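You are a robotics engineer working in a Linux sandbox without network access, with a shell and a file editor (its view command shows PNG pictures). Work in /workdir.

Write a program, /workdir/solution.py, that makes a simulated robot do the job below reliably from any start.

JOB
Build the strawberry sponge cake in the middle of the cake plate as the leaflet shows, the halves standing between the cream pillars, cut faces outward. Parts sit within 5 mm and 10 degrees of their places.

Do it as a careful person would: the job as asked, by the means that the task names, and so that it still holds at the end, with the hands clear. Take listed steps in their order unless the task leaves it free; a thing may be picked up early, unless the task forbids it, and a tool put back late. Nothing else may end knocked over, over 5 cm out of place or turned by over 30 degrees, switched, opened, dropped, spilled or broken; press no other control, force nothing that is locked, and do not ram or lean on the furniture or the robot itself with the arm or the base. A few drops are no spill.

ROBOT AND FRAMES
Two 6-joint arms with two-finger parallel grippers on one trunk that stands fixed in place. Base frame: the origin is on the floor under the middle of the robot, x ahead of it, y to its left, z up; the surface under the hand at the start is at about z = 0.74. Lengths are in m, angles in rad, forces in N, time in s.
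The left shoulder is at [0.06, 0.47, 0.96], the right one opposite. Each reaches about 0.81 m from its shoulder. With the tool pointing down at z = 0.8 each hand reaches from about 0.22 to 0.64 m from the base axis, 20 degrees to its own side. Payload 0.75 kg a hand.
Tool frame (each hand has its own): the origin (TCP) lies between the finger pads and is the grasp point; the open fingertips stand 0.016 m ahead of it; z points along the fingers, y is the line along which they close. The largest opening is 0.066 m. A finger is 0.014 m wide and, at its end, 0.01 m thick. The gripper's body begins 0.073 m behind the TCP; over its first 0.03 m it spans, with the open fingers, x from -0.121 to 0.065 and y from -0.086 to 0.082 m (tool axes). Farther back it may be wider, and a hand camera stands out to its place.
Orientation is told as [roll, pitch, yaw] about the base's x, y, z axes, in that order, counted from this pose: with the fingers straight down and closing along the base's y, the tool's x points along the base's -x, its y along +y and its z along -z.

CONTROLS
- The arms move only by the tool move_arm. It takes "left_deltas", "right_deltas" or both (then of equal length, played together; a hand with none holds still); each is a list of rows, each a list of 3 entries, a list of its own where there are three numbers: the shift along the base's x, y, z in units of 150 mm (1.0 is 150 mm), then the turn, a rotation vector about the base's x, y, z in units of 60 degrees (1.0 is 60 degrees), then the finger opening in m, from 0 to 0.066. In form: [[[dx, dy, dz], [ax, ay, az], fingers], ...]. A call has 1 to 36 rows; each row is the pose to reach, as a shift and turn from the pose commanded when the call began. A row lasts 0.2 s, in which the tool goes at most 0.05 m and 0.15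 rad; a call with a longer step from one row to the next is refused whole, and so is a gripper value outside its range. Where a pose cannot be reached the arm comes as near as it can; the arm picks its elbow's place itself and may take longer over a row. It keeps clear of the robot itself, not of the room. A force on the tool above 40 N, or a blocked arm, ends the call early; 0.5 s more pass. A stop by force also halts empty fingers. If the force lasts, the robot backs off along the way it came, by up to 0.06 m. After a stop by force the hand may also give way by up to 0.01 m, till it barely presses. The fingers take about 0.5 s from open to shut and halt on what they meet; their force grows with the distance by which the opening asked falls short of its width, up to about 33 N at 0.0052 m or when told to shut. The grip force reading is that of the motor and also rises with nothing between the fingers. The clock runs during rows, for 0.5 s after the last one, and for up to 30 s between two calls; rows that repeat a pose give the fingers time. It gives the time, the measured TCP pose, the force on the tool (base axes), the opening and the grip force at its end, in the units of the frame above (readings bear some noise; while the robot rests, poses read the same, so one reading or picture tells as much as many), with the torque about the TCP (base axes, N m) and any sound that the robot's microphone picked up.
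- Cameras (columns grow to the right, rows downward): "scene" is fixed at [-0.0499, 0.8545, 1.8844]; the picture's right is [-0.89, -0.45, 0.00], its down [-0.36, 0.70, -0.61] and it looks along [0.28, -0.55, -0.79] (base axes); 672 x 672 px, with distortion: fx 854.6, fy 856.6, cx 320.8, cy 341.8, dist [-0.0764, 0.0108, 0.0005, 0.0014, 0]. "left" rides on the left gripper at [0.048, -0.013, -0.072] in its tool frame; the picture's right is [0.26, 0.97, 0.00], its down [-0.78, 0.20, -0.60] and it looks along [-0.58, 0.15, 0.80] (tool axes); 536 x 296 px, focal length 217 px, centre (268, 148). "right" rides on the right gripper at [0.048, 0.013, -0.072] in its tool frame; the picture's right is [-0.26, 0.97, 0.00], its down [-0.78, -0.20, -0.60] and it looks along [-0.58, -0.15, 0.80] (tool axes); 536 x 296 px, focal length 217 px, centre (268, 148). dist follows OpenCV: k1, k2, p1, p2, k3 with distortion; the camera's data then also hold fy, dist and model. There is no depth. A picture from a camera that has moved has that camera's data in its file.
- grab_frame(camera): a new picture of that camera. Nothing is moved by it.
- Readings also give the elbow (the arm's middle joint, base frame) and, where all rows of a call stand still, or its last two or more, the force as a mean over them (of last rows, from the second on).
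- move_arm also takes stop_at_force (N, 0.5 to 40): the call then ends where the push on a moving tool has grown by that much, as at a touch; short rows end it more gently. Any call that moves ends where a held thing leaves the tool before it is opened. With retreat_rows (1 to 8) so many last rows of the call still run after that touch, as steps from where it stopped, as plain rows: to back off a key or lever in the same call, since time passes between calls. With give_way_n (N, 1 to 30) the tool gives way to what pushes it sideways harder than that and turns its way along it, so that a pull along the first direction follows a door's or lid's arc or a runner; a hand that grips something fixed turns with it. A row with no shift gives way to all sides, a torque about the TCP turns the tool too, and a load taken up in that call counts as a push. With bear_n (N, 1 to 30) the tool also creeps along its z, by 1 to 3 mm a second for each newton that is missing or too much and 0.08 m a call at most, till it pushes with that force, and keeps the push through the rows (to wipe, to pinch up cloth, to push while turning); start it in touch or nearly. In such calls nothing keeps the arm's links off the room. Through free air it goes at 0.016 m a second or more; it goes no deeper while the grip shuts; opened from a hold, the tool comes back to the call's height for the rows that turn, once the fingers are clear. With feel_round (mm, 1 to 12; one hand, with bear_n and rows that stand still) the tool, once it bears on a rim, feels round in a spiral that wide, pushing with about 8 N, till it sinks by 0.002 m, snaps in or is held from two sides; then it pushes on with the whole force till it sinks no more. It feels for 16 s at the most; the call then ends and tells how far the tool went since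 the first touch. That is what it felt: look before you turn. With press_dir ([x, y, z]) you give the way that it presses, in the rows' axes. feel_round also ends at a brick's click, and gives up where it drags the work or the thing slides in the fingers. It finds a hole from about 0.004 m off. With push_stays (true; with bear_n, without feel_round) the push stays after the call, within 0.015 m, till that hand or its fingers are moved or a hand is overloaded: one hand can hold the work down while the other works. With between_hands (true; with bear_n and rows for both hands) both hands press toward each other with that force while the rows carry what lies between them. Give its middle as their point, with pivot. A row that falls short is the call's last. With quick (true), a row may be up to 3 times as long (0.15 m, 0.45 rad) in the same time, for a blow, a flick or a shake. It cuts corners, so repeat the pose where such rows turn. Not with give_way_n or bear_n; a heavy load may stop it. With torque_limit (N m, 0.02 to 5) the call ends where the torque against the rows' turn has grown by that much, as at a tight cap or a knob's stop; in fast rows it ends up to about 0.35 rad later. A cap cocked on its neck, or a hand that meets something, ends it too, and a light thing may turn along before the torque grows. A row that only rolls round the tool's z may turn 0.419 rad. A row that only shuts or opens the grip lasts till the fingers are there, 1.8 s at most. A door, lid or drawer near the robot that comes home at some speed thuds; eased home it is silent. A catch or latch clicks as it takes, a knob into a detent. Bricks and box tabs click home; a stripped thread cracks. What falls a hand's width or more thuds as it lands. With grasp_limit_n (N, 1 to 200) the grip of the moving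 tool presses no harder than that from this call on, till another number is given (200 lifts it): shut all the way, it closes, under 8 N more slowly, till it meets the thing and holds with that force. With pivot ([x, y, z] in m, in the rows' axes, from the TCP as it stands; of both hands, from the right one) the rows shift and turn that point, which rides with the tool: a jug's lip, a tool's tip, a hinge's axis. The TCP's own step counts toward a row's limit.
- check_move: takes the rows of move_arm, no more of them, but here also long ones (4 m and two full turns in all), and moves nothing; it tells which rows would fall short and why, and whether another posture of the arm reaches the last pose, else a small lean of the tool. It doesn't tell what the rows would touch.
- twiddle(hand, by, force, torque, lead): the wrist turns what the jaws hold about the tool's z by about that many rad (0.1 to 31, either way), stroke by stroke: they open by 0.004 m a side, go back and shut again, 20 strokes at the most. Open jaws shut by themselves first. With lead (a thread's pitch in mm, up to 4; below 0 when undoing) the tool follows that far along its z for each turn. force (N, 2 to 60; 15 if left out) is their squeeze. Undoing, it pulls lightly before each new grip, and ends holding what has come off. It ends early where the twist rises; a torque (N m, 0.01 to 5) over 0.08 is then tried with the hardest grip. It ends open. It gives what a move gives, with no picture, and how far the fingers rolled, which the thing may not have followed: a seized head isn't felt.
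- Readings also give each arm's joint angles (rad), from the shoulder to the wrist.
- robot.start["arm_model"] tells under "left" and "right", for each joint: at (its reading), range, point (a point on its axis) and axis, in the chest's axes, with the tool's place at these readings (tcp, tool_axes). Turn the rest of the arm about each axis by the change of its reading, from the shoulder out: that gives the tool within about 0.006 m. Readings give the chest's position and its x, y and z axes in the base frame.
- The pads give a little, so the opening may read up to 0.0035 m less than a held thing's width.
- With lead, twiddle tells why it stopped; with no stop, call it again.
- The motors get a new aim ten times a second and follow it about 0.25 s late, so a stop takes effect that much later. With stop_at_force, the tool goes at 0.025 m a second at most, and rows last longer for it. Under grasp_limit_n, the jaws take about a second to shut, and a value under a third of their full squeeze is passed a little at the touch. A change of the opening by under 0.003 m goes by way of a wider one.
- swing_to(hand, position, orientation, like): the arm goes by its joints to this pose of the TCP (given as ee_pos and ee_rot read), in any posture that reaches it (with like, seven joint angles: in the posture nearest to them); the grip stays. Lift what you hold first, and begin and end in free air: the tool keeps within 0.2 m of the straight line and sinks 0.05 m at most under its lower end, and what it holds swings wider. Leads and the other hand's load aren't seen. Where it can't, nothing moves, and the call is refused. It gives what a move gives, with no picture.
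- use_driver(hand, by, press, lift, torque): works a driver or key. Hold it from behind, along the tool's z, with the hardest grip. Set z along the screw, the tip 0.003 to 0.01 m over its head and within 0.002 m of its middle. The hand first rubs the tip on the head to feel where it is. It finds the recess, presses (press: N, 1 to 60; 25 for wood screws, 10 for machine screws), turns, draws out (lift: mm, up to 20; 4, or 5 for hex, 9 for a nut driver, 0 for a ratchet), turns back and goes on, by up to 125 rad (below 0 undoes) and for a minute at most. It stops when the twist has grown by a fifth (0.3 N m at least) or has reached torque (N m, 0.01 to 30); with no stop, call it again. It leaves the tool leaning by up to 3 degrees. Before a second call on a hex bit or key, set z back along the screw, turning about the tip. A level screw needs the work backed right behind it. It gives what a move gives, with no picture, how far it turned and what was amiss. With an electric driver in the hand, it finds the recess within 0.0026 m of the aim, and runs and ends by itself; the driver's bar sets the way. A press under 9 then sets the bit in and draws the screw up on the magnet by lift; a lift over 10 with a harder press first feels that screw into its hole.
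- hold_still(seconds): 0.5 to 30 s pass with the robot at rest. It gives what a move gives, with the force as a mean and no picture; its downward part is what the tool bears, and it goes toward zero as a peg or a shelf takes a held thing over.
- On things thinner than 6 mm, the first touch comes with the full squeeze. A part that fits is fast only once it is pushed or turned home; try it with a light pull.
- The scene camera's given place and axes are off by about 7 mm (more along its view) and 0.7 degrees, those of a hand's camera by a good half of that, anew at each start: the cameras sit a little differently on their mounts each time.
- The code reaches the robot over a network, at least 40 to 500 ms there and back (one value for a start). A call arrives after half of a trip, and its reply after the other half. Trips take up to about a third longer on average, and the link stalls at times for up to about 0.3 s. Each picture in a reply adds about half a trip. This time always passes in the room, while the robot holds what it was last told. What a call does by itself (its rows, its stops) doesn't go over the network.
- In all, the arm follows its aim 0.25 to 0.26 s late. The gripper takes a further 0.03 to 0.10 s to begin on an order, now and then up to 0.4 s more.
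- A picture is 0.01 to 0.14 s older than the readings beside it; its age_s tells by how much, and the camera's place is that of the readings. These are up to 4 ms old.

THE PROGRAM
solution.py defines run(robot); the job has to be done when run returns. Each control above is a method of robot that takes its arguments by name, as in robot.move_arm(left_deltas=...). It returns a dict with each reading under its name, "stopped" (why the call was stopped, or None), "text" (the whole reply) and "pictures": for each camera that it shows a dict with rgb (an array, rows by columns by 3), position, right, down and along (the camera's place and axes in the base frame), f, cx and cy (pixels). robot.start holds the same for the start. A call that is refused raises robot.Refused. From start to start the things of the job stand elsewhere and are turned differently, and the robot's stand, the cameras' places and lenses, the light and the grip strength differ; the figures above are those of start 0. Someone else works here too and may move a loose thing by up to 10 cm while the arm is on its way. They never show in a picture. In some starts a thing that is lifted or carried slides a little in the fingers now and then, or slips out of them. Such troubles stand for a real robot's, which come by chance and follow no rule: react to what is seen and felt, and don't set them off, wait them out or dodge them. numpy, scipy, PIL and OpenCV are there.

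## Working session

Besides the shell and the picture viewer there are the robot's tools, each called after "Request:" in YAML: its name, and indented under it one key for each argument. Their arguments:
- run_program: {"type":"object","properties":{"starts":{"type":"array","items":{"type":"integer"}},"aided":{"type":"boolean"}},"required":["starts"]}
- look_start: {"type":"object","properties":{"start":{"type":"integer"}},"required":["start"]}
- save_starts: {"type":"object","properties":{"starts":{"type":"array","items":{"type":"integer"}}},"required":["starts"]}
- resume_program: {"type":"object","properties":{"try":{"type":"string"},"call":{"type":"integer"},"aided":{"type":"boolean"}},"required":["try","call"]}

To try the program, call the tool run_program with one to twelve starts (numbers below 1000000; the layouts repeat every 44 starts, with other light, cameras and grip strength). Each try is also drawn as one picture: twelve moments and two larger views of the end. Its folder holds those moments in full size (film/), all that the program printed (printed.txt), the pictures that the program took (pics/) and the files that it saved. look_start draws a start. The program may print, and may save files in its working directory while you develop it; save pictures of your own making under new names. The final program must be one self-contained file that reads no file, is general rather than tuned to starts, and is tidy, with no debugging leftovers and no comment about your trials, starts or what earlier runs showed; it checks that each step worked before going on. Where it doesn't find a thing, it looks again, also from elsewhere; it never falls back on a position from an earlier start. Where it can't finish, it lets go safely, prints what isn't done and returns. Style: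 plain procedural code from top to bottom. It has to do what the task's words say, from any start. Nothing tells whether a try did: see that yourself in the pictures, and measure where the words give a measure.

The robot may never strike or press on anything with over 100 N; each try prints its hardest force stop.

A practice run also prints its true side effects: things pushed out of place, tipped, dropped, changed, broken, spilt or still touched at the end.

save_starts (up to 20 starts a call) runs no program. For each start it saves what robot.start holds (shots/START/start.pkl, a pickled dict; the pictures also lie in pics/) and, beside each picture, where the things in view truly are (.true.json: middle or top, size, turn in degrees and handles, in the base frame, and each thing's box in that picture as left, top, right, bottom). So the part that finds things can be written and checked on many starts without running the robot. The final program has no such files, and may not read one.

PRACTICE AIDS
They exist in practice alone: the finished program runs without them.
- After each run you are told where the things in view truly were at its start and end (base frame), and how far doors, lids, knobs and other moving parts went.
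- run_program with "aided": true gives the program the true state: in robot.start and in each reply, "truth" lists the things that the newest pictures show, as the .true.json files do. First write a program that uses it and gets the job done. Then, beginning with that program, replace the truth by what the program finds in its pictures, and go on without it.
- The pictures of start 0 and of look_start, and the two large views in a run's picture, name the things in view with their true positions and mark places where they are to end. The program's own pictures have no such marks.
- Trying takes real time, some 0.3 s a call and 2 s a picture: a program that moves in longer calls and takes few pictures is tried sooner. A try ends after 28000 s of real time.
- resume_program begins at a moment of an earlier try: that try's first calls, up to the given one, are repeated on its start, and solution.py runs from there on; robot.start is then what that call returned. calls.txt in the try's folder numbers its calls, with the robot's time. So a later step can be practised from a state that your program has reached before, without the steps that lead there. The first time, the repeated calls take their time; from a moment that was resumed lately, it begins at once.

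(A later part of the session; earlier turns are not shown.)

```bash
cd /workdir; wc -l src/*.py; cat src/10_head.py src/15_kinds.py src/20_room.py
```

```text
  178 src/10_head.py
  107 src/15_kinds.py
   74 src/20_room.py
  121 src/30_motion.py
  221 src/40_camera.py
  154 src/50_parts.py
   87 src/55_look.py
  232 src/57_find.py
  162 src/60_plan.py
  187 src/70_carry.py
  216 src/80_job.py
   64 src/90_run.py
 1803 total
"""Builds the strawberry sponge cake of the leaflet with two arms and their hand cameras."""
from contextlib import suppress
from itertools import product
from types import SimpleNamespace as Record

import cv2
import numpy as np
from scipy.ndimage import gaussian_filter1d, map_coordinates
from scipy.optimize import linear_sum_assignment
from scipy.spatial.transform import Rotation

UP = np.array([0.0, 0.0, 1.0])
SIXTH = np.pi / 3

# The robot. Joints: waist, shoulder, elbow, forearm roll, wrist pitch, wrist roll.
HANDS = ("left", "right")
SIDE = {"left": 1, "right": -1}
SHOULDER = {hand: np.array([0.06, 0.47 * SIDE[hand], 0.96]) for hand in HANDS}
UPPER_ARM, FOREARM, WRIST, KINK = np.hypot(0.3, 0.06), 0.3, 0.1997, np.arctan2(0.06, 0.3)
REACH = 0.592
JOINT_LOW = np.array([-2.6, -1.2, 0.5, -2.6, 0.25, -2.95])
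JOINT_HIGH = np.array([2.6, 1.2, 2.7, 2.6, 2.12, 2.95])
FINGERS_DOWN = np.diag([-1.0, 1.0, -1.0])
WIDEST = 0.066
PINCH, HOVER = 0.008, 0.04
FRICTION_LAG = np.array([2.5, 12, 6, 3.5, 3.5, 2]) * 1e-3

# The errors of an arm, which are found from pictures: of its joints, its camera's mount and its stand.
JOINTS, MOUNT_SHIFT, MOUNT_TURN, STAND_SHIFT, STAND_TURN = slice(0, 6), slice(6, 9), slice(9, 12), slice(12, 15), slice(15, 18)
LIKELY_ERRORS = np.array([20, 10, 10, 50, 25, 40, 4, 3, 4, 5, 5, 5, 4, 4, 2, 6, 6, 0.1]) * 1e-3
NO_ERRORS = np.zeros(18)

# The work place.
TABLE, TRAY_FLOOR, TRAY_RIM, PEDESTAL, PLATE_TOP = 0.74, 0.744, 0.752, 0.774, 0.75
TRAY_HALF = np.array([0.17, 0.14])
LEAFLET_LEAN, ABOVE_ALL = 0.44, 0.875

# Where the left hand goes for an overview, the right one opposite: x, y, heading and tilt in degrees.
OVERVIEW = [(0.52, 0.32, 60, 20), (0.33, 0.36, 40, 10), (0.46, 0.08, 20, 20), (0.25, 0.0, -20, 0),
            (0.25, 0.24, -20, 0), (0.39, 0.56, -80, 0), (0.52, 0.48, -80, 0), (0.46, 0.16, -100, 10)]

# Where in the left camera's picture a thing is best shown, clear of the fingers, in focal lengths from its centre.
CLOSE_AIMS = [(-0.31, -0.44), (0.05, -0.42), (0.42, -0.37)]
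WIDE_AIMS = [(-0.3, -0.33), (0.03, -0.27), (0.36, -0.25)]
CAKE_AIMS = [(0.03, -0.1)]

HOP_COST = 3.0
SPONGES = {"right": "nested sponge", "left": "pillared sponge"}

world = Record()
dice = np.random.default_rng(0)


class Unfinished(Exception):
    """A step of the job cannot be done."""


class Lost(Exception):
    """A part is not where it should be, or a move has failed; the step is tried again."""


# ---------------------------------------------------------------- kinematics

def turn(axis, angle):
    """Rotation matrices about axis 0, 1 or 2."""
    angle = np.asarray(angle, float)
    i, j = (axis + 1) % 3, (axis + 2) % 3
    R = np.zeros(angle.shape + (3, 3))
    R[..., axis, axis] = 1
    R[..., i, i] = R[..., j, j] = np.cos(angle)
    R[..., j, i] = np.sin(angle)
    R[..., i, j] = -np.sin(angle)
    return R


def rotation(vector):
    vector = np.asarray(vector, float)
    return Rotation.from_rotvec(vector.reshape(-1, 3)).as_matrix().reshape(vector.shape + (3,))


def turn_between(A, B):
    """The rotation vector that takes the axes A to B."""
    return Rotation.from_matrix(B @ np.swapaxes(A, -1, -2)).as_rotvec()


def place(p, R, points):
    """Points given in the frames (p, R), in the base frame."""
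    return p[..., None, :] + points @ np.swapaxes(R, -1, -2)


def attitude(heading, tilt, roll=0.0):
    """Tool axes: the fingers lean by tilt from straight down toward the heading."""
    return turn(2, heading) @ turn(1, -np.asarray(tilt)) @ turn(0, roll) @ FINGERS_DOWN


def wrap(angle, period=2 * np.pi):
    return (angle + period / 2) % period - period / 2


def length(v):
    return np.linalg.norm(v, axis=-1)


def unit(v):
    return v / np.maximum(length(v), 1e-12)[..., None]


def outward(angle):
    angle = np.asarray(angle, float)
    return np.stack([np.cos(angle), np.sin(angle), 0 * angle], -1)


def bearing(v):
    return np.arctan2(v[..., 1], v[..., 0])


def forward(hand, q, errors=None):
    """TCP and tool axes when the joints read q."""
    errors = world.arm[hand].errors if errors is None else errors
    q = q + errors[JOINTS]
    waist = rotation(errors[STAND_TURN]) @ turn(2, q[..., 0])
    upper = waist @ turn(1, q[..., 1] + KINK)
    fore = waist @ turn(1, q[..., 1] + q[..., 2])
    R = fore @ turn(2, q[..., 3]) @ turn(1, q[..., 4]) @ turn(2, q[..., 5])
    return SHOULDER[hand] + errors[STAND_SHIFT] + UPPER_ARM * upper[..., 2] + FOREARM * fore[..., 2] + WRIST * R[..., 2], R


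def inverse(hand, p, R, errors=None, stretch=REACH + 0.004):
    """The joints' readings for a tool pose, elbow up; beyond reach the arm points there, stretched."""
    errors = world.arm[hand].errors if errors is None else errors
    stand = rotation(errors[STAND_TURN])
    wrist = (p - WRIST * R[..., 2] - SHOULDER[hand] - errors[STAND_SHIFT]) @ stand
    span = np.clip(length(wrist), 0.1, stretch)
    bend = np.arccos((span ** 2 - UPPER_ARM ** 2 - FOREARM ** 2) / (2 * UPPER_ARM * FOREARM))
    waist, elbow = bearing(wrist), bend + KINK
    shoulder = (np.arctan2(length(wrist[..., :2]), wrist[..., 2]) - KINK
                - np.arctan2(FOREARM * np.sin(bend), UPPER_ARM + FOREARM * np.cos(bend)))
    M = np.swapaxes(stand @ turn(2, waist) @ turn(1, shoulder + elbow), -1, -2) @ R
    return np.stack([waist, shoulder, elbow, np.arctan2(M[..., 1, 2], M[..., 0, 2]), np.arccos(np.clip(M[..., 2, 2], -1, 1)),
                     np.arctan2(M[..., 2, 1], -M[..., 2, 0])], -1) - errors[JOINTS]


def extension(hand, p, R):
    """How far the wrist is from the shoulder."""
    return length(p - WRIST * R[..., 2] - SHOULDER[hand] - world.arm[hand].errors[STAND_SHIFT])


def from_shoulder(p):
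    """The level distance to the nearer shoulder."""
    return np.min([length((p - SHOULDER[hand])[..., :2]) for hand in HANDS], 0)


def reachable(hand, p, R):
    q = inverse(hand, p, R)
    return (extension(hand, p, R) < REACH) & (q > JOINT_LOW).all(-1) & (q < JOINT_HIGH).all(-1)


def read_pose(hand):
    R = Rotation.from_euler("xyz", world.reply[hand + "_ee_rot"]).as_matrix() @ FINGERS_DOWN
    return np.array(world.reply[hand + "_ee_pos"]), R


def readings(hand, p, R):
    """The joints' readings behind a pose that the robot reports."""
    return inverse(hand, p, R, NO_ERRORS, UPPER_ARM + FOREARM - 1e-6)


def joints(hand):
    return readings(hand, *read_pose(hand))


def gap(hand):
    return world.reply[hand + "_gripper_width"]


def tool(hand):
    """Where the tool truly is."""
    return forward(hand, joints(hand))


# ---------------------------------------------------------------- the parts

def lathe(profile, angles=np.arange(16) * np.pi / 8):
    """Points on a body of revolution; the profile lists radius and height."""
    return np.vstack([radius * outward(angles) + height * UP for radius, height in profile])


def six(radius, *rest):
    return [(*(radius * outward(k * SIXTH))[:2], *rest) for k in range(6)]


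def holds(width, opening, heights, headings, tilts, x=0.0, cost=0.0):
    """Ways to hold a part: the tool's pose in the part's frame, the jaws' gaps, and a cost for a high grip."""
    return [Record(p=np.array([x, 0, height]) - PINCH * R[:, 2], R=R, width=width, opening=opening, cost=cost + 0.4 * rank)
            for rank, height in enumerate(heights) for heading in headings
            for R in attitude(np.radians(heading), np.radians(tilts))]


BERRY_PROFILE = [(0.0094, 0.0), (0.012, 0.002), (0.0134, 0.005), (0.014, 0.01), (0.0126, 0.016), (0.0103, 0.022),
                 (0.0071, 0.027), (0.0039, 0.0305), (0.002, 0.032)]
PILLAR = lathe([(0.0115, 0.03), (0.0115, 0.058), (0.007, 0.064)])
BAND = [(0, 0, 0.001, 0.0791, "red", "foot"), (0, 0, 0.0215, 0.0791, "red", "top")]
DISC = [("", lathe([(0.08, 0), (0.08, 0.03)]))]
STEEP = np.arange(-60, 61, 7.5)
ANY_TILT = np.r_[-150:-74:15, -67.5, STEEP, 67.5, 75:151:15]
FROM_BEHIND = np.r_[30:68:7.5, 90, 105]

# Each part has its origin at its foot and z along its axis; the cut face of a half looks along x.
# posts: x, y, top and radius of cylinders that cover it.  circles: x, y, z, radius and look of its markings.
# bodies: colour and hull.  spins: how many turns about its axis leave it alike.  lies: its tilts when it lies flat.
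KINDS = {
    "pedestal": Record(posts=np.array([(0, 0, PEDESTAL - TRAY_FLOOR, 0.05)])),
    "holder": Record(posts=np.array([(0, 0, PEDESTAL - TRAY_FLOOR, 0.013)])),
    "hand": Record(
        posts=np.array([(x, y, z, 0.045) for x, y in ((-0.1, 0), (0.03, 0), (0, -0.06), (0, 0.06)) for z in (-0.07, -0.15)]
                       + [(0, 0, 0, 0.045), (0, 0, -0.26, 0.07)])),
    "plate": Record(
        posts=np.array([(0, 0, 0.01, 0.11)]),
        circles=[(0, 0, 0.01, 0.0869, "dark", "line"), (0, 0, 0.01, 0.1037, "dark", "line")]),
    "pillared sponge": Record(
        posts=np.array([(0, 0, 0.03, 0.08), (0, 0, 0.0604, 0.0255)] + six(0.064, 0.064, 0.0115)),
        circles=BAND + [(0, 0, 0.0604, 0.0072, "dark", "hole")], bodies=DISC, count=1, spins=6, sunk=0.0,
        holds=holds(0.0516, WIDEST, [0.05, 0.055], range(0, 60, 15), STEEP)),
    "nested sponge": Record(
        posts=np.array([(0, 0, 0.03, 0.08), (0, 0, 0.046, 0.02)] + six(0.056, 0.035, 0.0205)),
        circles=BAND + six(0.056, 0.0323, 0.0178, "red", "rope"), bodies=DISC, count=1, spins=6, sunk=0.0,
        holds=holds(0.0395, 0.056, [0.042], range(0, 60, 15), STEEP)),
    "half": Record(
        posts=np.array([(-0.007, 0, 0.032, 0.008), (-0.005, 0.008, 0.022, 0.007), (-0.005, -0.008, 0.022, 0.007)]),
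        bodies=[("red", lathe(BERRY_PROFILE, np.linspace(0.5, 1.5, 9) * np.pi) * (1.1, 1, 1))], count=6, spins=1,
        lies=[1.57, -1.82], sure=0.4, sunk=0.0,
        holds=holds(0.014, 0.029, [0.013, 0.017, 0.021], (90, -90), STEEP, -0.0075)
        + holds(0.026, 0.039, [0.013, 0.017], (0, 180), ANY_TILT, -0.005)
        + holds(0.026, 0.039, [0.013], [0], FROM_BEHIND, -0.0105, 1) + holds(0.026, 0.039, [0.013], [180], -FROM_BEHIND, -0.0105, 1)
        + holds(0.026, 0.039, [0.013], [0], -FROM_BEHIND, -0.002, 1) + holds(0.026, 0.039, [0.013], [180], FROM_BEHIND, -0.002, 1)),
    "berry": Record(
        posts=np.array([(0, 0, 0.02, 0.014), (0, 0, 0.032, 0.009)]),
        bodies=[("red", lathe(BERRY_PROFILE))], count=6, spins=24, lies=[1.75, 1.95], sure=0.4, sunk=0.0,
        holds=holds(0.027, 0.042, [0.015, 0.019], [0], ANY_TILT)),
    "pick": Record(
        posts=np.array([(0, 0, z, 0.006) for z in (0.005, 0.02, 0.035, 0.05)] + [(0, 0, 0.082, 0.0105)]),
        bodies=[("green", lathe([(0.0105, 0.069), (0.0105, 0.082)])),
                ("green", lathe([(0.004, 0.0), (0.00525, 0.008), (0.00525, 0.069)]))], count=1, spins=24, lies=[1.49],
        sure=0.15, sunk=0.069,
        holds=holds(0.0203, 0.036, [0.08], [0], ANY_TILT)),
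    "rose": Record(
        posts=np.array([(0, 0, z, 0.003) for z in (0.002, 0.01, 0.018, 0.026)] + six(0.009, 0.038, 0.011)
                       + six(0.013, 0.055, 0.011)),
        bodies=[("red", lathe([(0.017, 0.0362), (0.0212, 0.0415), (0.0238, 0.0506), (0.011, 0.058)])),
                ("green", lathe([(0.0005, 0.001), (0.002, 0.004), (0.002, 0.03)]))], count=1, spins=24, lies=[1.12, 1.52],
        sure=0.25, sunk=0.031,
        holds=holds(0.04, 0.058, [0.046], [0], ANY_TILT)),
}
SMALL = ("half", "berry", "pick", "rose")


def new_thing(kind, p, R=np.eye(3)):
    return Record(kind=kind, p=np.array(p, float), R=R, seen_by=None, looks=0, fetches=0, fallen=False,
                  slack=0.45 if kind in SMALL else 0.25)


def forget(thing):
    world.things = [other for other in world.things if other is not thing]


def known(kind):
    return [thing for thing in world.things if thing.kind == kind]


def sponges():
    return known("pillared sponge") + known("nested sponge")


def hull(kind):
    return np.vstack([points for _, points in KINDS[kind].bodies])


def middle(kind):
    """The middle of a part's main body, in its own frame."""
    points = KINDS[kind].bodies[0][1]
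    return (points.min(0) + points.max(0)) / 2


def centre(thing):
    return thing.p + thing.R @ middle(thing.kind)


# ---------------------------------------------------------------- room to move

def finger(opening, sign):
    """Points on one finger, in the tool frame."""
    z = np.array([0.0165, 0.013, 0.009, 0.004, -0.002, -0.008, -0.015, -0.022, -0.03, -0.04, -0.05, -0.062, -0.073])
    knots = [-0.073, -0.048, -0.03, 0.0, 0.0185]
    half_width = np.interp(z, knots, [0.028, 0.028, 0.02, 0.01, 0.0045])
    inner = np.interp(z, knots, [0.006, 0.006, 0.004, 0.0015, 0.0])
    outer = np.interp(z, knots, [0.026, 0.026, 0.021, 0.01, 0.002])
    return np.vstack([np.stack([a * half_width, sign * (opening / 2 + y), z], -1)
                      for a in (-1, 0, 1) for y in (inner, outer)])


def block(x, y, z):
    return np.stack(np.meshgrid(np.linspace(*x), np.linspace(*y), np.linspace(*z)), -1).reshape(-1, 3)


def housing(hand):
    """Points on the fingers' rail, the camera and the motor, in the tool frame."""
    camera_y = -0.013 * SIDE[hand]
    return np.vstack([block((-0.04, 0.025, 4), (-0.086, 0.086, 9), (-0.105, -0.07, 2)),
                      block((0.042, 0.065, 3), (camera_y - 0.012, camera_y + 0.012, 3), (-0.097, -0.073, 2)),
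                      block((-0.127, -0.07, 4), (-0.03, 0.03, 4), (-0.147, -0.093, 2)),
                      block((-0.04, 0.04, 2), (-0.03, 0.03, 2), (-0.22, -0.16, 2))])


def posts_of(thing):
    """Upright cylinders that cover a thing: x, y, radius and top."""
    shape = KINDS[thing.kind].posts
    tops = place(thing.p, thing.R, shape[:, :3])
    return np.c_[tops[:, :2], shape[:, 3], tops[:, 2] + length(thing.R[:2, 2]) * shape[:, 3]]


def posts(without=None):
    return np.vstack([np.zeros((0, 4))] + [posts_of(thing) for thing in world.things if thing is not without])


def over_rim(tray, points):
    """How far the points are outside the middle line of a tray's rim."""
    local = np.abs((points - tray.p) @ tray.R)[..., :2]
    return (local - TRAY_HALF + 0.002).max(-1)


def clearance(clouds, obstacles):
    """The room left round each cloud of points; a height counts 2.5 times as much as a distance."""
    clouds = clouds.astype(np.float32)
    x, y, z = np.moveaxis(clouds, -1, 0)
    room = np.minimum(2.5 * (z - TABLE), (world.back - x) * np.cos(LEAFLET_LEAN) + (z - TABLE) * np.sin(LEAFLET_LEAN))
    for tray in world.trays:
        outside = over_rim(tray, clouds)
        room = np.minimum(room, np.maximum(np.abs(outside) - 0.002, 2.5 * (z - TRAY_RIM)))
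        room = np.minimum(room, np.maximum(outside, 2.5 * (z - TRAY_FLOOR)))
    room = room.min(-1)
    middle = clouds.mean(-2)
    extent, lowest = length(clouds[..., :2] - middle[..., None, :2]).max(-1), z.min(-1)
    for px, py, radius, top in obstacles.astype(np.float32):
        near = np.maximum(length(middle[..., :2] - (px, py)) - extent - radius, 2.5 * (lowest - top)) < room
        gap = np.maximum(np.hypot(x[near] - px, y[near] - py) - radius, 2.5 * (z[near] - top))
        room[near] = np.minimum(room[near], gap.min(-1))
    return room


def hand_room(hand, p, R):
    """The clearance of the hand, and of what it holds, at these poses."""
    points = np.vstack([finger(gap(hand), 1), finger(gap(hand), -1), housing(hand), world.arm[hand].load])
    return clearance(place(p, R, points), posts())


def grip_room(hand, p, R, grip, obstacles):
    """The clearance of the hand at these poses, both open and shut on a part; the housing needs more than the fingers."""
    points = np.vstack([finger(span, sign) for span in (grip.width, grip.opening) for sign in (1, -1)])
    return np.minimum(clearance(place(p, R, points), obstacles), clearance(place(p, R, housing(hand)), obstacles) - 0.01)
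```

```bash
cd /workdir; cat src/60_plan.py
```

```text
# ---------------------------------------------------------------- planning

def tool_poses(kind, p, R):
    """The tool's pose for each pose of the part, each hold and each spin."""
    shape = KINDS[kind]
    spun = (R[:, None] @ turn(2, np.arange(shape.spins) * 2 * np.pi / shape.spins))[:, None]
    shift, axes = np.array([hold.p for hold in shape.holds]), np.array([hold.R for hold in shape.holds])
    return p[:, None, None] + (spun @ shift[:, None, :, None])[..., 0], spun @ axes[:, None]


def effort(hand, p, R):
    """How awkward these tool poses are; infinite where the arm cannot take them."""
    cost = np.full(p.shape[:-1], np.inf)
    good = (np.abs(R[..., 2, 1]) < 0.6) & (R[..., 2, 2] < -0.25) & (extension(hand, p, R) < REACH)
    good[good] = reachable(hand, p[good], R[good]) & reachable(hand, p[good] + HOVER * UP, R[good])
    p, R = p[good], R[good]
    _, _, _, roll, pitch, spin = inverse(hand, p, R).T
    tilt = np.arccos(-R[:, 2, 2].clip(-1, 1))
    cost[good] = (tilt ** 2 + 25 * np.maximum(0, tilt - 1.05) ** 2 + 10 * R[:, 2, 1] ** 2 + 0.04 * spin ** 2 + 0.1 * roll ** 2
                  + 3 * np.maximum(0, 0.45 - pitch) + (np.maximum(0, extension(hand, p, R) - 0.56) / 0.03) ** 2)
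    return cost


def tightness(room):
    """What it costs to grip with so little room round the hand."""
    return np.where(room > -0.007, 0.005 / np.clip(room, 0.001, 0.01) - 0.5 + 5000 * np.maximum(0, 0.001 - room), np.inf)


def pose_costs(hand, p, R, grip, obstacles):
    """The effort of gripping at these tool poses, with the room round the hand and earlier mishaps counted in."""
    cost = effort(hand, p, R)
    good = np.isfinite(cost)
    cost[good] += tightness(grip_room(hand, p[good], R[good], grip, obstacles))
    for spot, axes in world.blocked:
        cost += 8 * ((length(p - spot) < 0.02) & ((R * axes).sum((-1, -2)) > 2.8))
    return cost


def grip_costs(kind, p, R, without):
    """The cost of each hand, hold and spin for a part at one pose."""
    holds = KINDS[kind].holds
    tool_p, tool_R = (poses[0] for poses in tool_poses(kind, p[None], R[None]))
    widths = np.array([hold.width for hold in holds])
    costs = np.zeros((len(HANDS),) + tool_p.shape[:2])
    for hand, first in product(HANDS, np.unique(widths, return_index=True)[1]):
        alike = widths == widths[first]
        costs[HANDS.index(hand), alike] = pose_costs(hand, tool_p[alike], tool_R[alike], holds[first], posts(without))
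    if "sponge" in kind:
        own_p, own_R = (poses[0, :, 0] for poses in tool_poses(kind, UP[None], np.eye(3)[None]))
        costs += tightness(grip_room("left", own_p, own_R, holds[0], np.delete(posts_of(new_thing(kind, UP)), 1, 0)))[:, None]
    return costs + np.array([hold.cost for hold in holds])[:, None]


def free_spots(thing):
    """Points on the table and the trays with room for a small part, the roomiest first, and the tops of bare pedestals."""
    sides = sorted(tray.p[1] for tray in world.trays)
    low, high = np.array([world.front + 0.02, sides[0] - TRAY_HALF[1], 0]), np.array([world.back - 0.015, sides[1] + TRAY_HALF[1], 0])
    grid = ground_grid((low + high) / 2, (high - low)[:2] / 2, 0.01).reshape(-1, 3)
    room = np.minimum(grid - low, high - grid)[:, :2].min(-1)
    grid[:, 2] = floor_under(grid)
    for tray in world.trays:
        room = np.minimum(room, np.abs(over_rim(tray, grid)) + 0.005)
    for x, y, radius, _ in posts(thing):
        room = np.minimum(room, length(grid[:, :2] - (x, y)) - radius)
    room -= length(hull(thing.kind) - middle(thing.kind)).max() + 0.003
    spots = []
    while room.max() > 0:
        spots.append(grid[room.argmax()])
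        room[length(grid - spots[-1]) < 0.045] = 0
    for pedestal in known("pedestal") if not KINDS[thing.kind].sunk else ():
        if all(length((other.p - pedestal.p)[:2]) > 0.09 for other in sponges()) and vacant(pedestal.p + 0.045 * UP, thing.kind):
            spots.append(np.r_[pedestal.p[:2], PEDESTAL])
    return np.reshape(spots, (-1, 3))


def resting_places(thing):
    """Poses in which a small part can be put down for a new grip."""
    kind, spots = thing.kind, free_spots(thing)
    tilts = list(turn(1, KINDS[kind].lies)) if KINDS[kind].sunk else [np.eye(3)] + [thing.R] * bool(thing.R[2, 2] < 0.9)
    yaws = np.arange(1 if kind == "berry" and len(tilts) == 1 else 12) * np.pi / 6
    R = np.vstack([turn(2, yaws) @ tilt for tilt in tilts])
    feet = -R @ middle(kind) - (R[:, 2] @ (hull(kind) - middle(kind)).T).min(-1)[:, None] * UP
    return (spots[:, None] + feet).reshape(-1, 3), np.tile(R, (len(spots), 1, 1))


def near_places(goal):
    """Places beside a sponge's own where it stands firm, so that one hand can pass it to the other."""
    shifts = np.vstack([reach * outward(np.arange(12) * np.pi / 6) for reach in (0.012, 0.022)])
    return goal.p + shifts, np.tile(goal.R, (len(shifts), 1, 1))


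def cost_to_go(spots, goal):
    """What is left to pay from each resting place, and with the part in hand by each hold."""
    in_hand = goal
    for _ in range(3):
        resting = (spots + in_hand).min(1) + HOP_COST
        in_hand = np.minimum(goal, (spots + resting[:, None]).min(0, initial=np.inf))
    return resting, in_hand


def dithering(thing):
    """What it costs each hand to take over a part that has been looked at again and again."""
    return np.array([[2 * max(0, thing.looks - 2) ** 2 * (thing.seen_by not in (hand, None))] for hand in HANDS])


def plan(things, goals):
    """The next hop toward filling the goals: the part, the hand, the hold, and where it is put down."""
    kind = things[0].kind
    sources = np.array([(grip_costs(kind, thing.p, thing.R, thing).min(-1) + dithering(thing)).ravel() for thing in things])
    ends = [grip_costs(kind, goal.p, goal.R, min(things, key=lambda t: length(t.p - goal.p))).min(-1).ravel() for goal in goals]
    p, R = resting_places(min(things, key=lambda thing: thing.R[2, 2])) if kind in SMALL else near_places(goals[0])
    tool_p, tool_R = tool_poses(kind, p, R)
    spots = np.hstack([effort(hand, tool_p, tool_R).min(-1) + [hold.cost for hold in KINDS[kind].holds] for hand in HANDS])
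    checked = set()
    while True:
        ways = [cost_to_go(spots, end) for end in ends]
        totals = np.array([(sources + in_hand).min(1) for _, in_hand in ways])
        pairs = zip(*linear_sum_assignment(np.minimum(totals, 100)))
        g, t = min(pairs, key=lambda pair: totals[pair])
        if np.isinf(totals[g, t]):
            return Record(thing=things[t], cost=np.inf)
        resting, in_hand = ways[g]
        option = (sources[t] + in_hand).argmin()
        hand, hold = divmod(option, len(KINDS[kind].holds))
        hop = Record(thing=things[t], hand=HANDS[hand], hold=hold, goal=goals[g], cost=totals[g, t], turns=None, grip=None)
        if ends[g][option] <= in_hand[option]:
            hop.end = goals[g]
            return hop
        spot = (spots[:, option] + resting).argmin()
        if spot in checked:
            hop.end = new_thing(kind, p[spot], R[spot])
            return hop
        checked.add(spot)
        spots[spot] = grip_costs(kind, p[spot], R[spot], things[t]).min(-1).ravel()


def fetch(thing):
    """A hop that brings a small part nearer, held anyhow, for when no proper hold gets at it."""
    headings, tilts = np.radians(np.meshgrid(np.arange(0, 360, 10), STEEP[STEEP >= 0]))
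    R, here = attitude(headings, tilts), centre(thing)
    width = 2 * length((KINDS[thing.kind].bodies[0][1] - middle(thing.kind))[:, :2]).max() - 0.008
    grip, spots, options = Record(width=width, opening=min(WIDEST, width + 0.016), play=0.8 * width), free_spots(thing), []
    remote = 20 * np.maximum(0, from_shoulder(spots) - 0.55)
    for hand, pinch in product(HANDS, PINCH + width * np.array([0, 0.2])):
        taking = (pose_costs(hand, here - pinch * R[..., 2], R, grip, posts(thing))
                  + 3 * (R[..., 1] @ thing.R[:, 2]) ** 2 + 3 * (pinch > PINCH))
        for k in np.argsort(remote + 9 * (length((spots - SHOULDER[hand])[:, :2]) > 0.66), kind="stable")[:6]:
            there = spots[k] + (here[2] - floor_under(here)) * UP
            leaving = pose_costs(hand, there - pinch * R[..., 2], R, grip, posts(thing)) + remote[k]
            swing = wrap(headings[:, None] - headings[..., None])
            costs = taking[..., None] + leaving[:, None] + 0.3 * np.abs(swing)
            best = np.unravel_index(costs.argmin(), costs.shape)
            options.append((costs[best], hand, pinch, R[best[:2]], there, turn(2, swing[best])))
    if not options:
        return Record(thing=thing, cost=np.inf)
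    cost, hand, pinch, R, there, swing = min(options, key=lambda option: option[0])
    grip.p, grip.R = middle(thing.kind) - pinch * thing.R.T @ R[:, 2], thing.R.T @ R
    end = new_thing(thing.kind, there + swing @ (thing.p - here), swing @ thing.R)
    return Record(thing=thing, hand=hand, grip=grip, end=end, goal=None, turns=None,
                  cost=cost + (4 + 2 * thing.fetches) * HOP_COST)
```

```bash
cd /workdir; cat src/80_job.py src/90_run.py
```

```text
# ---------------------------------------------------------------- the steps of the leaflet

def places(kind):
    """Where the parts of a kind belong, going by the layer under them; the nested sponge waits till the halves are checked."""
    plate, angles = the("plate"), np.arange(6) * SIXTH
    if kind == "pillared sponge":
        return [new_thing(kind, plate.p + 0.01 * UP)]
    lower_layer = the("pillared sponge")
    if kind == "half":
        return [new_thing(kind, lower_layer.p + R @ (0.07, 0, 0.03), R) for R in lower_layer.R @ turn(2, angles + SIXTH / 2)]
    if kind == "nested sponge" and not all(half.seen_by for half in known("half")):
        return [new_thing(kind, np.r_[min(known("pedestal"), key=lambda pedestal: pedestal.p[1]).p[:2], PEDESTAL], lower_layer.R)]
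    if kind == "nested sponge":
        return [new_thing(kind, np.r_[(plate.p + lower_layer.p)[:2] / 2, PLATE_TOP + 0.064], lower_layer.R)]
    upper_layer = the("nested sponge")
    if kind == "berry":
        return [new_thing(kind, upper_layer.p + R @ (0.056, 0, 0.03)) for R in upper_layer.R @ turn(2, angles)]
    return [new_thing(kind, upper_layer.p + {"pick": -0.023, "rose": 0.0295}[kind] * UP)]


def offset(thing, goal):
    """How far a part is from a place, as a share of the 5 mm and 10 degrees allowed; a hole centres a stem by itself."""
    shift = centre(thing) - centre(goal)
    tilt = np.arccos(min(1, thing.R[2, 2]))
    spins = KINDS[thing.kind].spins
    yaw = abs(wrap(bearing(thing.R[:, 0]) - bearing(goal.R[:, 0]), 2 * np.pi / spins)) * (spins <= 6)
    sideways = 0.015 if KINDS[thing.kind].sunk else 0.005
    return max(length(shift[:2]) / sideways, abs(shift[2]) / 0.008, max(tilt, yaw) / np.radians(10))


def sort_out(kind):
    """The parts of a kind that are not yet in place, and the places that are still open."""
    loose, goals = [], places(kind)
    for thing in known(kind):
        goal = min(goals, key=lambda goal: offset(thing, goal))
        if offset(thing, goal) < thing.slack:
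            goals = [other for other in goals if other is not goal]
        else:
            loose.append(thing)
    return loose, goals


def apart(p, things):
    return min(length(p - thing.p) for thing in things)


def work_site():
    """Where on the plate the pillared sponge stands while it gets its halves: nearer a shoulder if the plate is far off."""
    site = places("pillared sponge")[0]
    ways = [(SHOULDER[hand] - site.p) * (1, 1, 0) for hand in HANDS]
    way = ways[int(length(ways[0]) > max(0.7, length(ways[1]) + 0.05))]
    if length(way) > 0.645:
        site.p = site.p + unit(way) * min(0.05, length(way) - 0.625)
    return site


def turning_hop(goals, handy):
    """A hop that turns the pillared sponge on the spot, to bring open places to where they are handy."""
    sponge, end = the("pillared sponge"), work_site()
    end.R = turn(2, SIXTH * np.round(bearing(sponge.R[:, 0]) / SIXTH))
    costs = grip_costs(sponge.kind, sponge.p, sponge.R, sponge)
    tool_p, tool_R = tool_poses(sponge.kind, sponge.p[None], sponge.R[None])
    rolls = np.array([inverse(hand, tool_p[0], tool_R[0])[..., 5] for hand in HANDS])
    options = []
    for sixths in (-2, -1, 1, 2):
        turned = [sponge.p + turn(2, sixths * SIXTH) @ (goal.p - sponge.p) for goal in goals]
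        gaps = np.array([apart(p, handy) for p in turned])
        both = costs + np.roll(grip_costs(sponge.kind, end.p, end.R, sponge), -sixths, 2)
        both[np.abs(rolls - np.roll(rolls, -sixths, 2)) > 2.8] = np.inf
        both[[HANDS.index(hand) for hand in HANDS if world.arm[hand].parked]] += 1
        options.append((both.min() - 3 * (gaps < 0.02).sum() + 40 * gaps.min(), sixths, np.unravel_index(both.argmin(), both.shape)))
    cost, sixths, (hand, hold, spin) = min(options)
    return Record(thing=sponge, hand=HANDS[hand], hold=hold, end=end, goal=end, cost=cost, turns=(spin, (spin + sixths) % 6),
                  grip=None)


def handy_places():
    """The places between the pillars that a hand gets at with ease."""
    everywhere, others = places("half"), world.things
    world.things = [thing for thing in others if thing.kind != "half"]
    costs = [(grip_costs("half", spot.p, spot.R, None).min((1, 2)) + (0, 1.5)).min() for spot in everywhere]
    world.things = others
    return [spot for spot, cost in zip(everywhere, costs) if cost <= max(1.7, min(costs) + 0.8)]


def next_hop(loose, goals):
    """What to carry next for these parts to fill these places; the remotest place comes first."""
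    if loose[0].kind == "half":
        if length(the("pillared sponge").p - work_site().p) > 0.012:
            return plan(known("pillared sponge"), [work_site()])
        handy = handy_places()
        if all(apart(goal.p, handy) > 0.02 for goal in goals):
            return turning_hop(goals, handy)
        goals = [goal for goal in goals if apart(goal.p, handy) < 0.02]
    astray = [thing for thing in loose if on_cake(thing) and apart(thing.p, goals) < 0.04]
    if astray:
        return plan(astray, goals)
    remotest = max(goals, key=lambda goal: from_shoulder(goal.p))
    return plan([thing for thing in loose if not on_cake(thing)] or loose, [remotest] if loose[0].kind == "berry" else goals)


def nearer_hand(thing):
    return min(HANDS, key=lambda hand: length(thing.p - SHOULDER[hand]) + 0.12 * world.arm[hand].parked)


def work(hop, candidates):
    """Does the next thing that the hop needs: a look at the cake, a look at the part, or the hop itself."""
    if np.isinf(hop.cost):
        unseen = [thing for thing in candidates if thing.seen_by is None]
        if not unseen:
            raise Unfinished("the %s cannot be gripped and brought to its place" % candidates[0].kind)
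        return measure(min(HANDS, key=lambda hand: length(unseen[0].p - SHOULDER[hand])), unseen[0])
    log("plan", hop.thing.kind, hop.hand, "%.1f" % hop.cost, hop.thing.p * 1e3, hop.end.p * 1e3, hop.turns)
    DEV.tag = hop.thing.kind
    if length((hop.end.p - the("plate").p)[:2]) < 0.125 and layers()[-1].seen_by != hop.hand:
        sight(hop.hand, layers())
    elif hop.thing.seen_by != hop.hand:
        measure(hop.hand, hop.thing)
    else:
        if hop.end is hop.goal and not hop.turns:
            hop.thing.slack = min(0.9, hop.thing.slack + 0.08)
        hop.thing.fetches += hop.goal is None
        carry(hop)
        DEV.tag = "after " + hop.thing.kind
        measure(hop.hand, hop.thing)
        log("OFFSET %.2f" % min(offset(hop.thing, goal) for goal in places(hop.thing.kind)))


def recover(setback):
    """Frees the hands after a setback, so that the step can begin anew."""
    log("LOST", setback)
    world.setbacks += 1
    if world.setbacks > 25:
        raise Unfinished(setback)
    empty_hands()


def build(kind):
    """Brings all parts of a kind to their places, measuring each before and after it is carried."""
    DEV.mark(kind)
    for _ in range(30 + 25 * KINDS[kind].count):
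        try:
            for sponge in sponges():
                if sponge.fallen and not sponge.seen_by:
                    sight(nearer_hand(sponge), [sponge])
            search_table(kind)
            loose, goals = sort_out(kind)
            if not goals:
                return
            hop = next_hop(loose, goals)
            if hop.cost > 4 * HOP_COST and hop.thing.kind in SMALL:
                hop = min([hop] + [fetch(thing) for thing in loose if not on_cake(thing) or thing.R[2, 2] < 0.9],
                          key=lambda hop: hop.cost)
            work(hop, loose)
        except Lost as setback:
            recover(setback)
    raise Unfinished("the %s does not stay in place" % kind)


def fetch_rose():
    """Brings the rose nearer if it lies far off, where the cake would come to hide it."""
    for _ in range(8):
        try:
            search_table("rose")
            rose = the("rose")
            if from_shoulder(centre(rose)) < 0.63:
                return
            hop = fetch(rose)
            if rose.seen_by and (np.isinf(hop.cost) or from_shoulder(centre(hop.end)) > from_shoulder(centre(rose)) - 0.02):
                return
            work(hop, [rose])
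        except Lost as setback:
            recover(setback)


def in_place(kind, leeway):
    """Measures the parts of a kind that have not been seen since they moved; tells whether all are in place."""
    try:
        for thing in sorted(known(kind), key=lambda thing: bearing(thing.p - the("plate").p)):
            if thing.seen_by is None:
                hand = nearer_hand(layers()[-1])
                if layers()[-1].seen_by != hand:
                    sight(hand, layers())
                thing.slack = max(thing.slack, leeway)
                measure(hand, thing)
    except Lost as setback:
        recover(setback)
        return False
    log("in place", kind, ["%.2f" % min(offset(thing, goal) for goal in places(kind)) for thing in known(kind)])
    return not sort_out(kind)[1]


def review_berries():
    """Looks over the finished cake and marks the berries that do not show where they were put."""
    try:
        views = sight(nearer_hand(layers()[-1]), layers())
    except Lost as setback:
        return recover(setback)
    for berry in known("berry"):
        log("review", shows(views, berry))
        if not shows(views, berry):
            berry.seen_by = None


def complete(kinds):
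    """Builds a stage of the cake, over again if one of its steps has upset another."""
    for leeway in (0.75, 0.85, 0.9, 0.95, 1.0, 1.0):
        for kind in kinds:
            build(kind)
        if "berry" in kinds:
            review_berries()
        if all(in_place(kind, leeway) for kind in kinds):
            return
    raise Unfinished("the %s does not stay in place" % " or ".join(sorted(set(kinds))))


def wake(robot):
    """Sets up what is known before the first look."""
    world.robot, world.reply, world.arm, world.setbacks = robot, robot.start, {}, 0
    world.things, world.trays, world.blocked, world.back, world.front = [], [], [], 0.56, 0.0
    for hand in HANDS:
        (p, R), picture = read_pose(hand), robot.start["pictures"][hand]
        world.arm[hand] = Record(errors=NO_ERRORS, mount=(R.T @ (picture["position"] - p), R.T @ picture_axes(picture)),
                                 opening=WIDEST, hop=None, load=np.zeros((0, 3)), moving=np.zeros(6), parked=False)
        renew_command(hand)


def first_look():
    for attempt in range(4):
        try:
            views = survey(0.25 * attempt * (-1) ** attempt)
            take_stock(views)
            log("stock", [missing(k) for k in SMALL], world.front, world.back, [(t.kind[:3], (t.p * 1e3).round()) for t in world.things[:3] + known("rose")])
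            return
        except Lost as lost:
            log("LOST", lost)
    raise Unfinished("the plate and the sponges cannot be found")


def doubt_all():
    """Clears the hands and forgets where the loose parts are, so that they are looked for anew."""
    with suppress(Lost, world.robot.Refused):
        empty_hands()
        use(None)
    world.setbacks, world.blocked = 0, []
    for kind in SMALL:
        for thing in sort_out(kind)[0]:
            forget(thing)
    for thing in known("plate") + sponges():
        thing.seen_by = None


def build_cake():
    """Goes through the steps of the leaflet; after a dead end it looks at everything afresh and goes on."""
    for tries_left in (2, 1, 0):
        try:
            while len(layers()) < 3:
                complete(["pillared sponge", "half", "pillared sponge"])
                complete(["nested sponge"])
            return complete(["berry", "pick", "rose"])
        except (Unfinished, world.robot.Refused) as reason:
            log("DEAD END", reason)
            if not tries_left:
                raise
            doubt_all()


def run(robot):
    wake(robot)
    try:
        first_look()
        fetch_rose()
        build_cake()
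    except (Unfinished, robot.Refused) as reason:
        print("Not finished:", reason)
    with suppress(Lost, robot.Refused):
        empty_hands()
        use(None)
```

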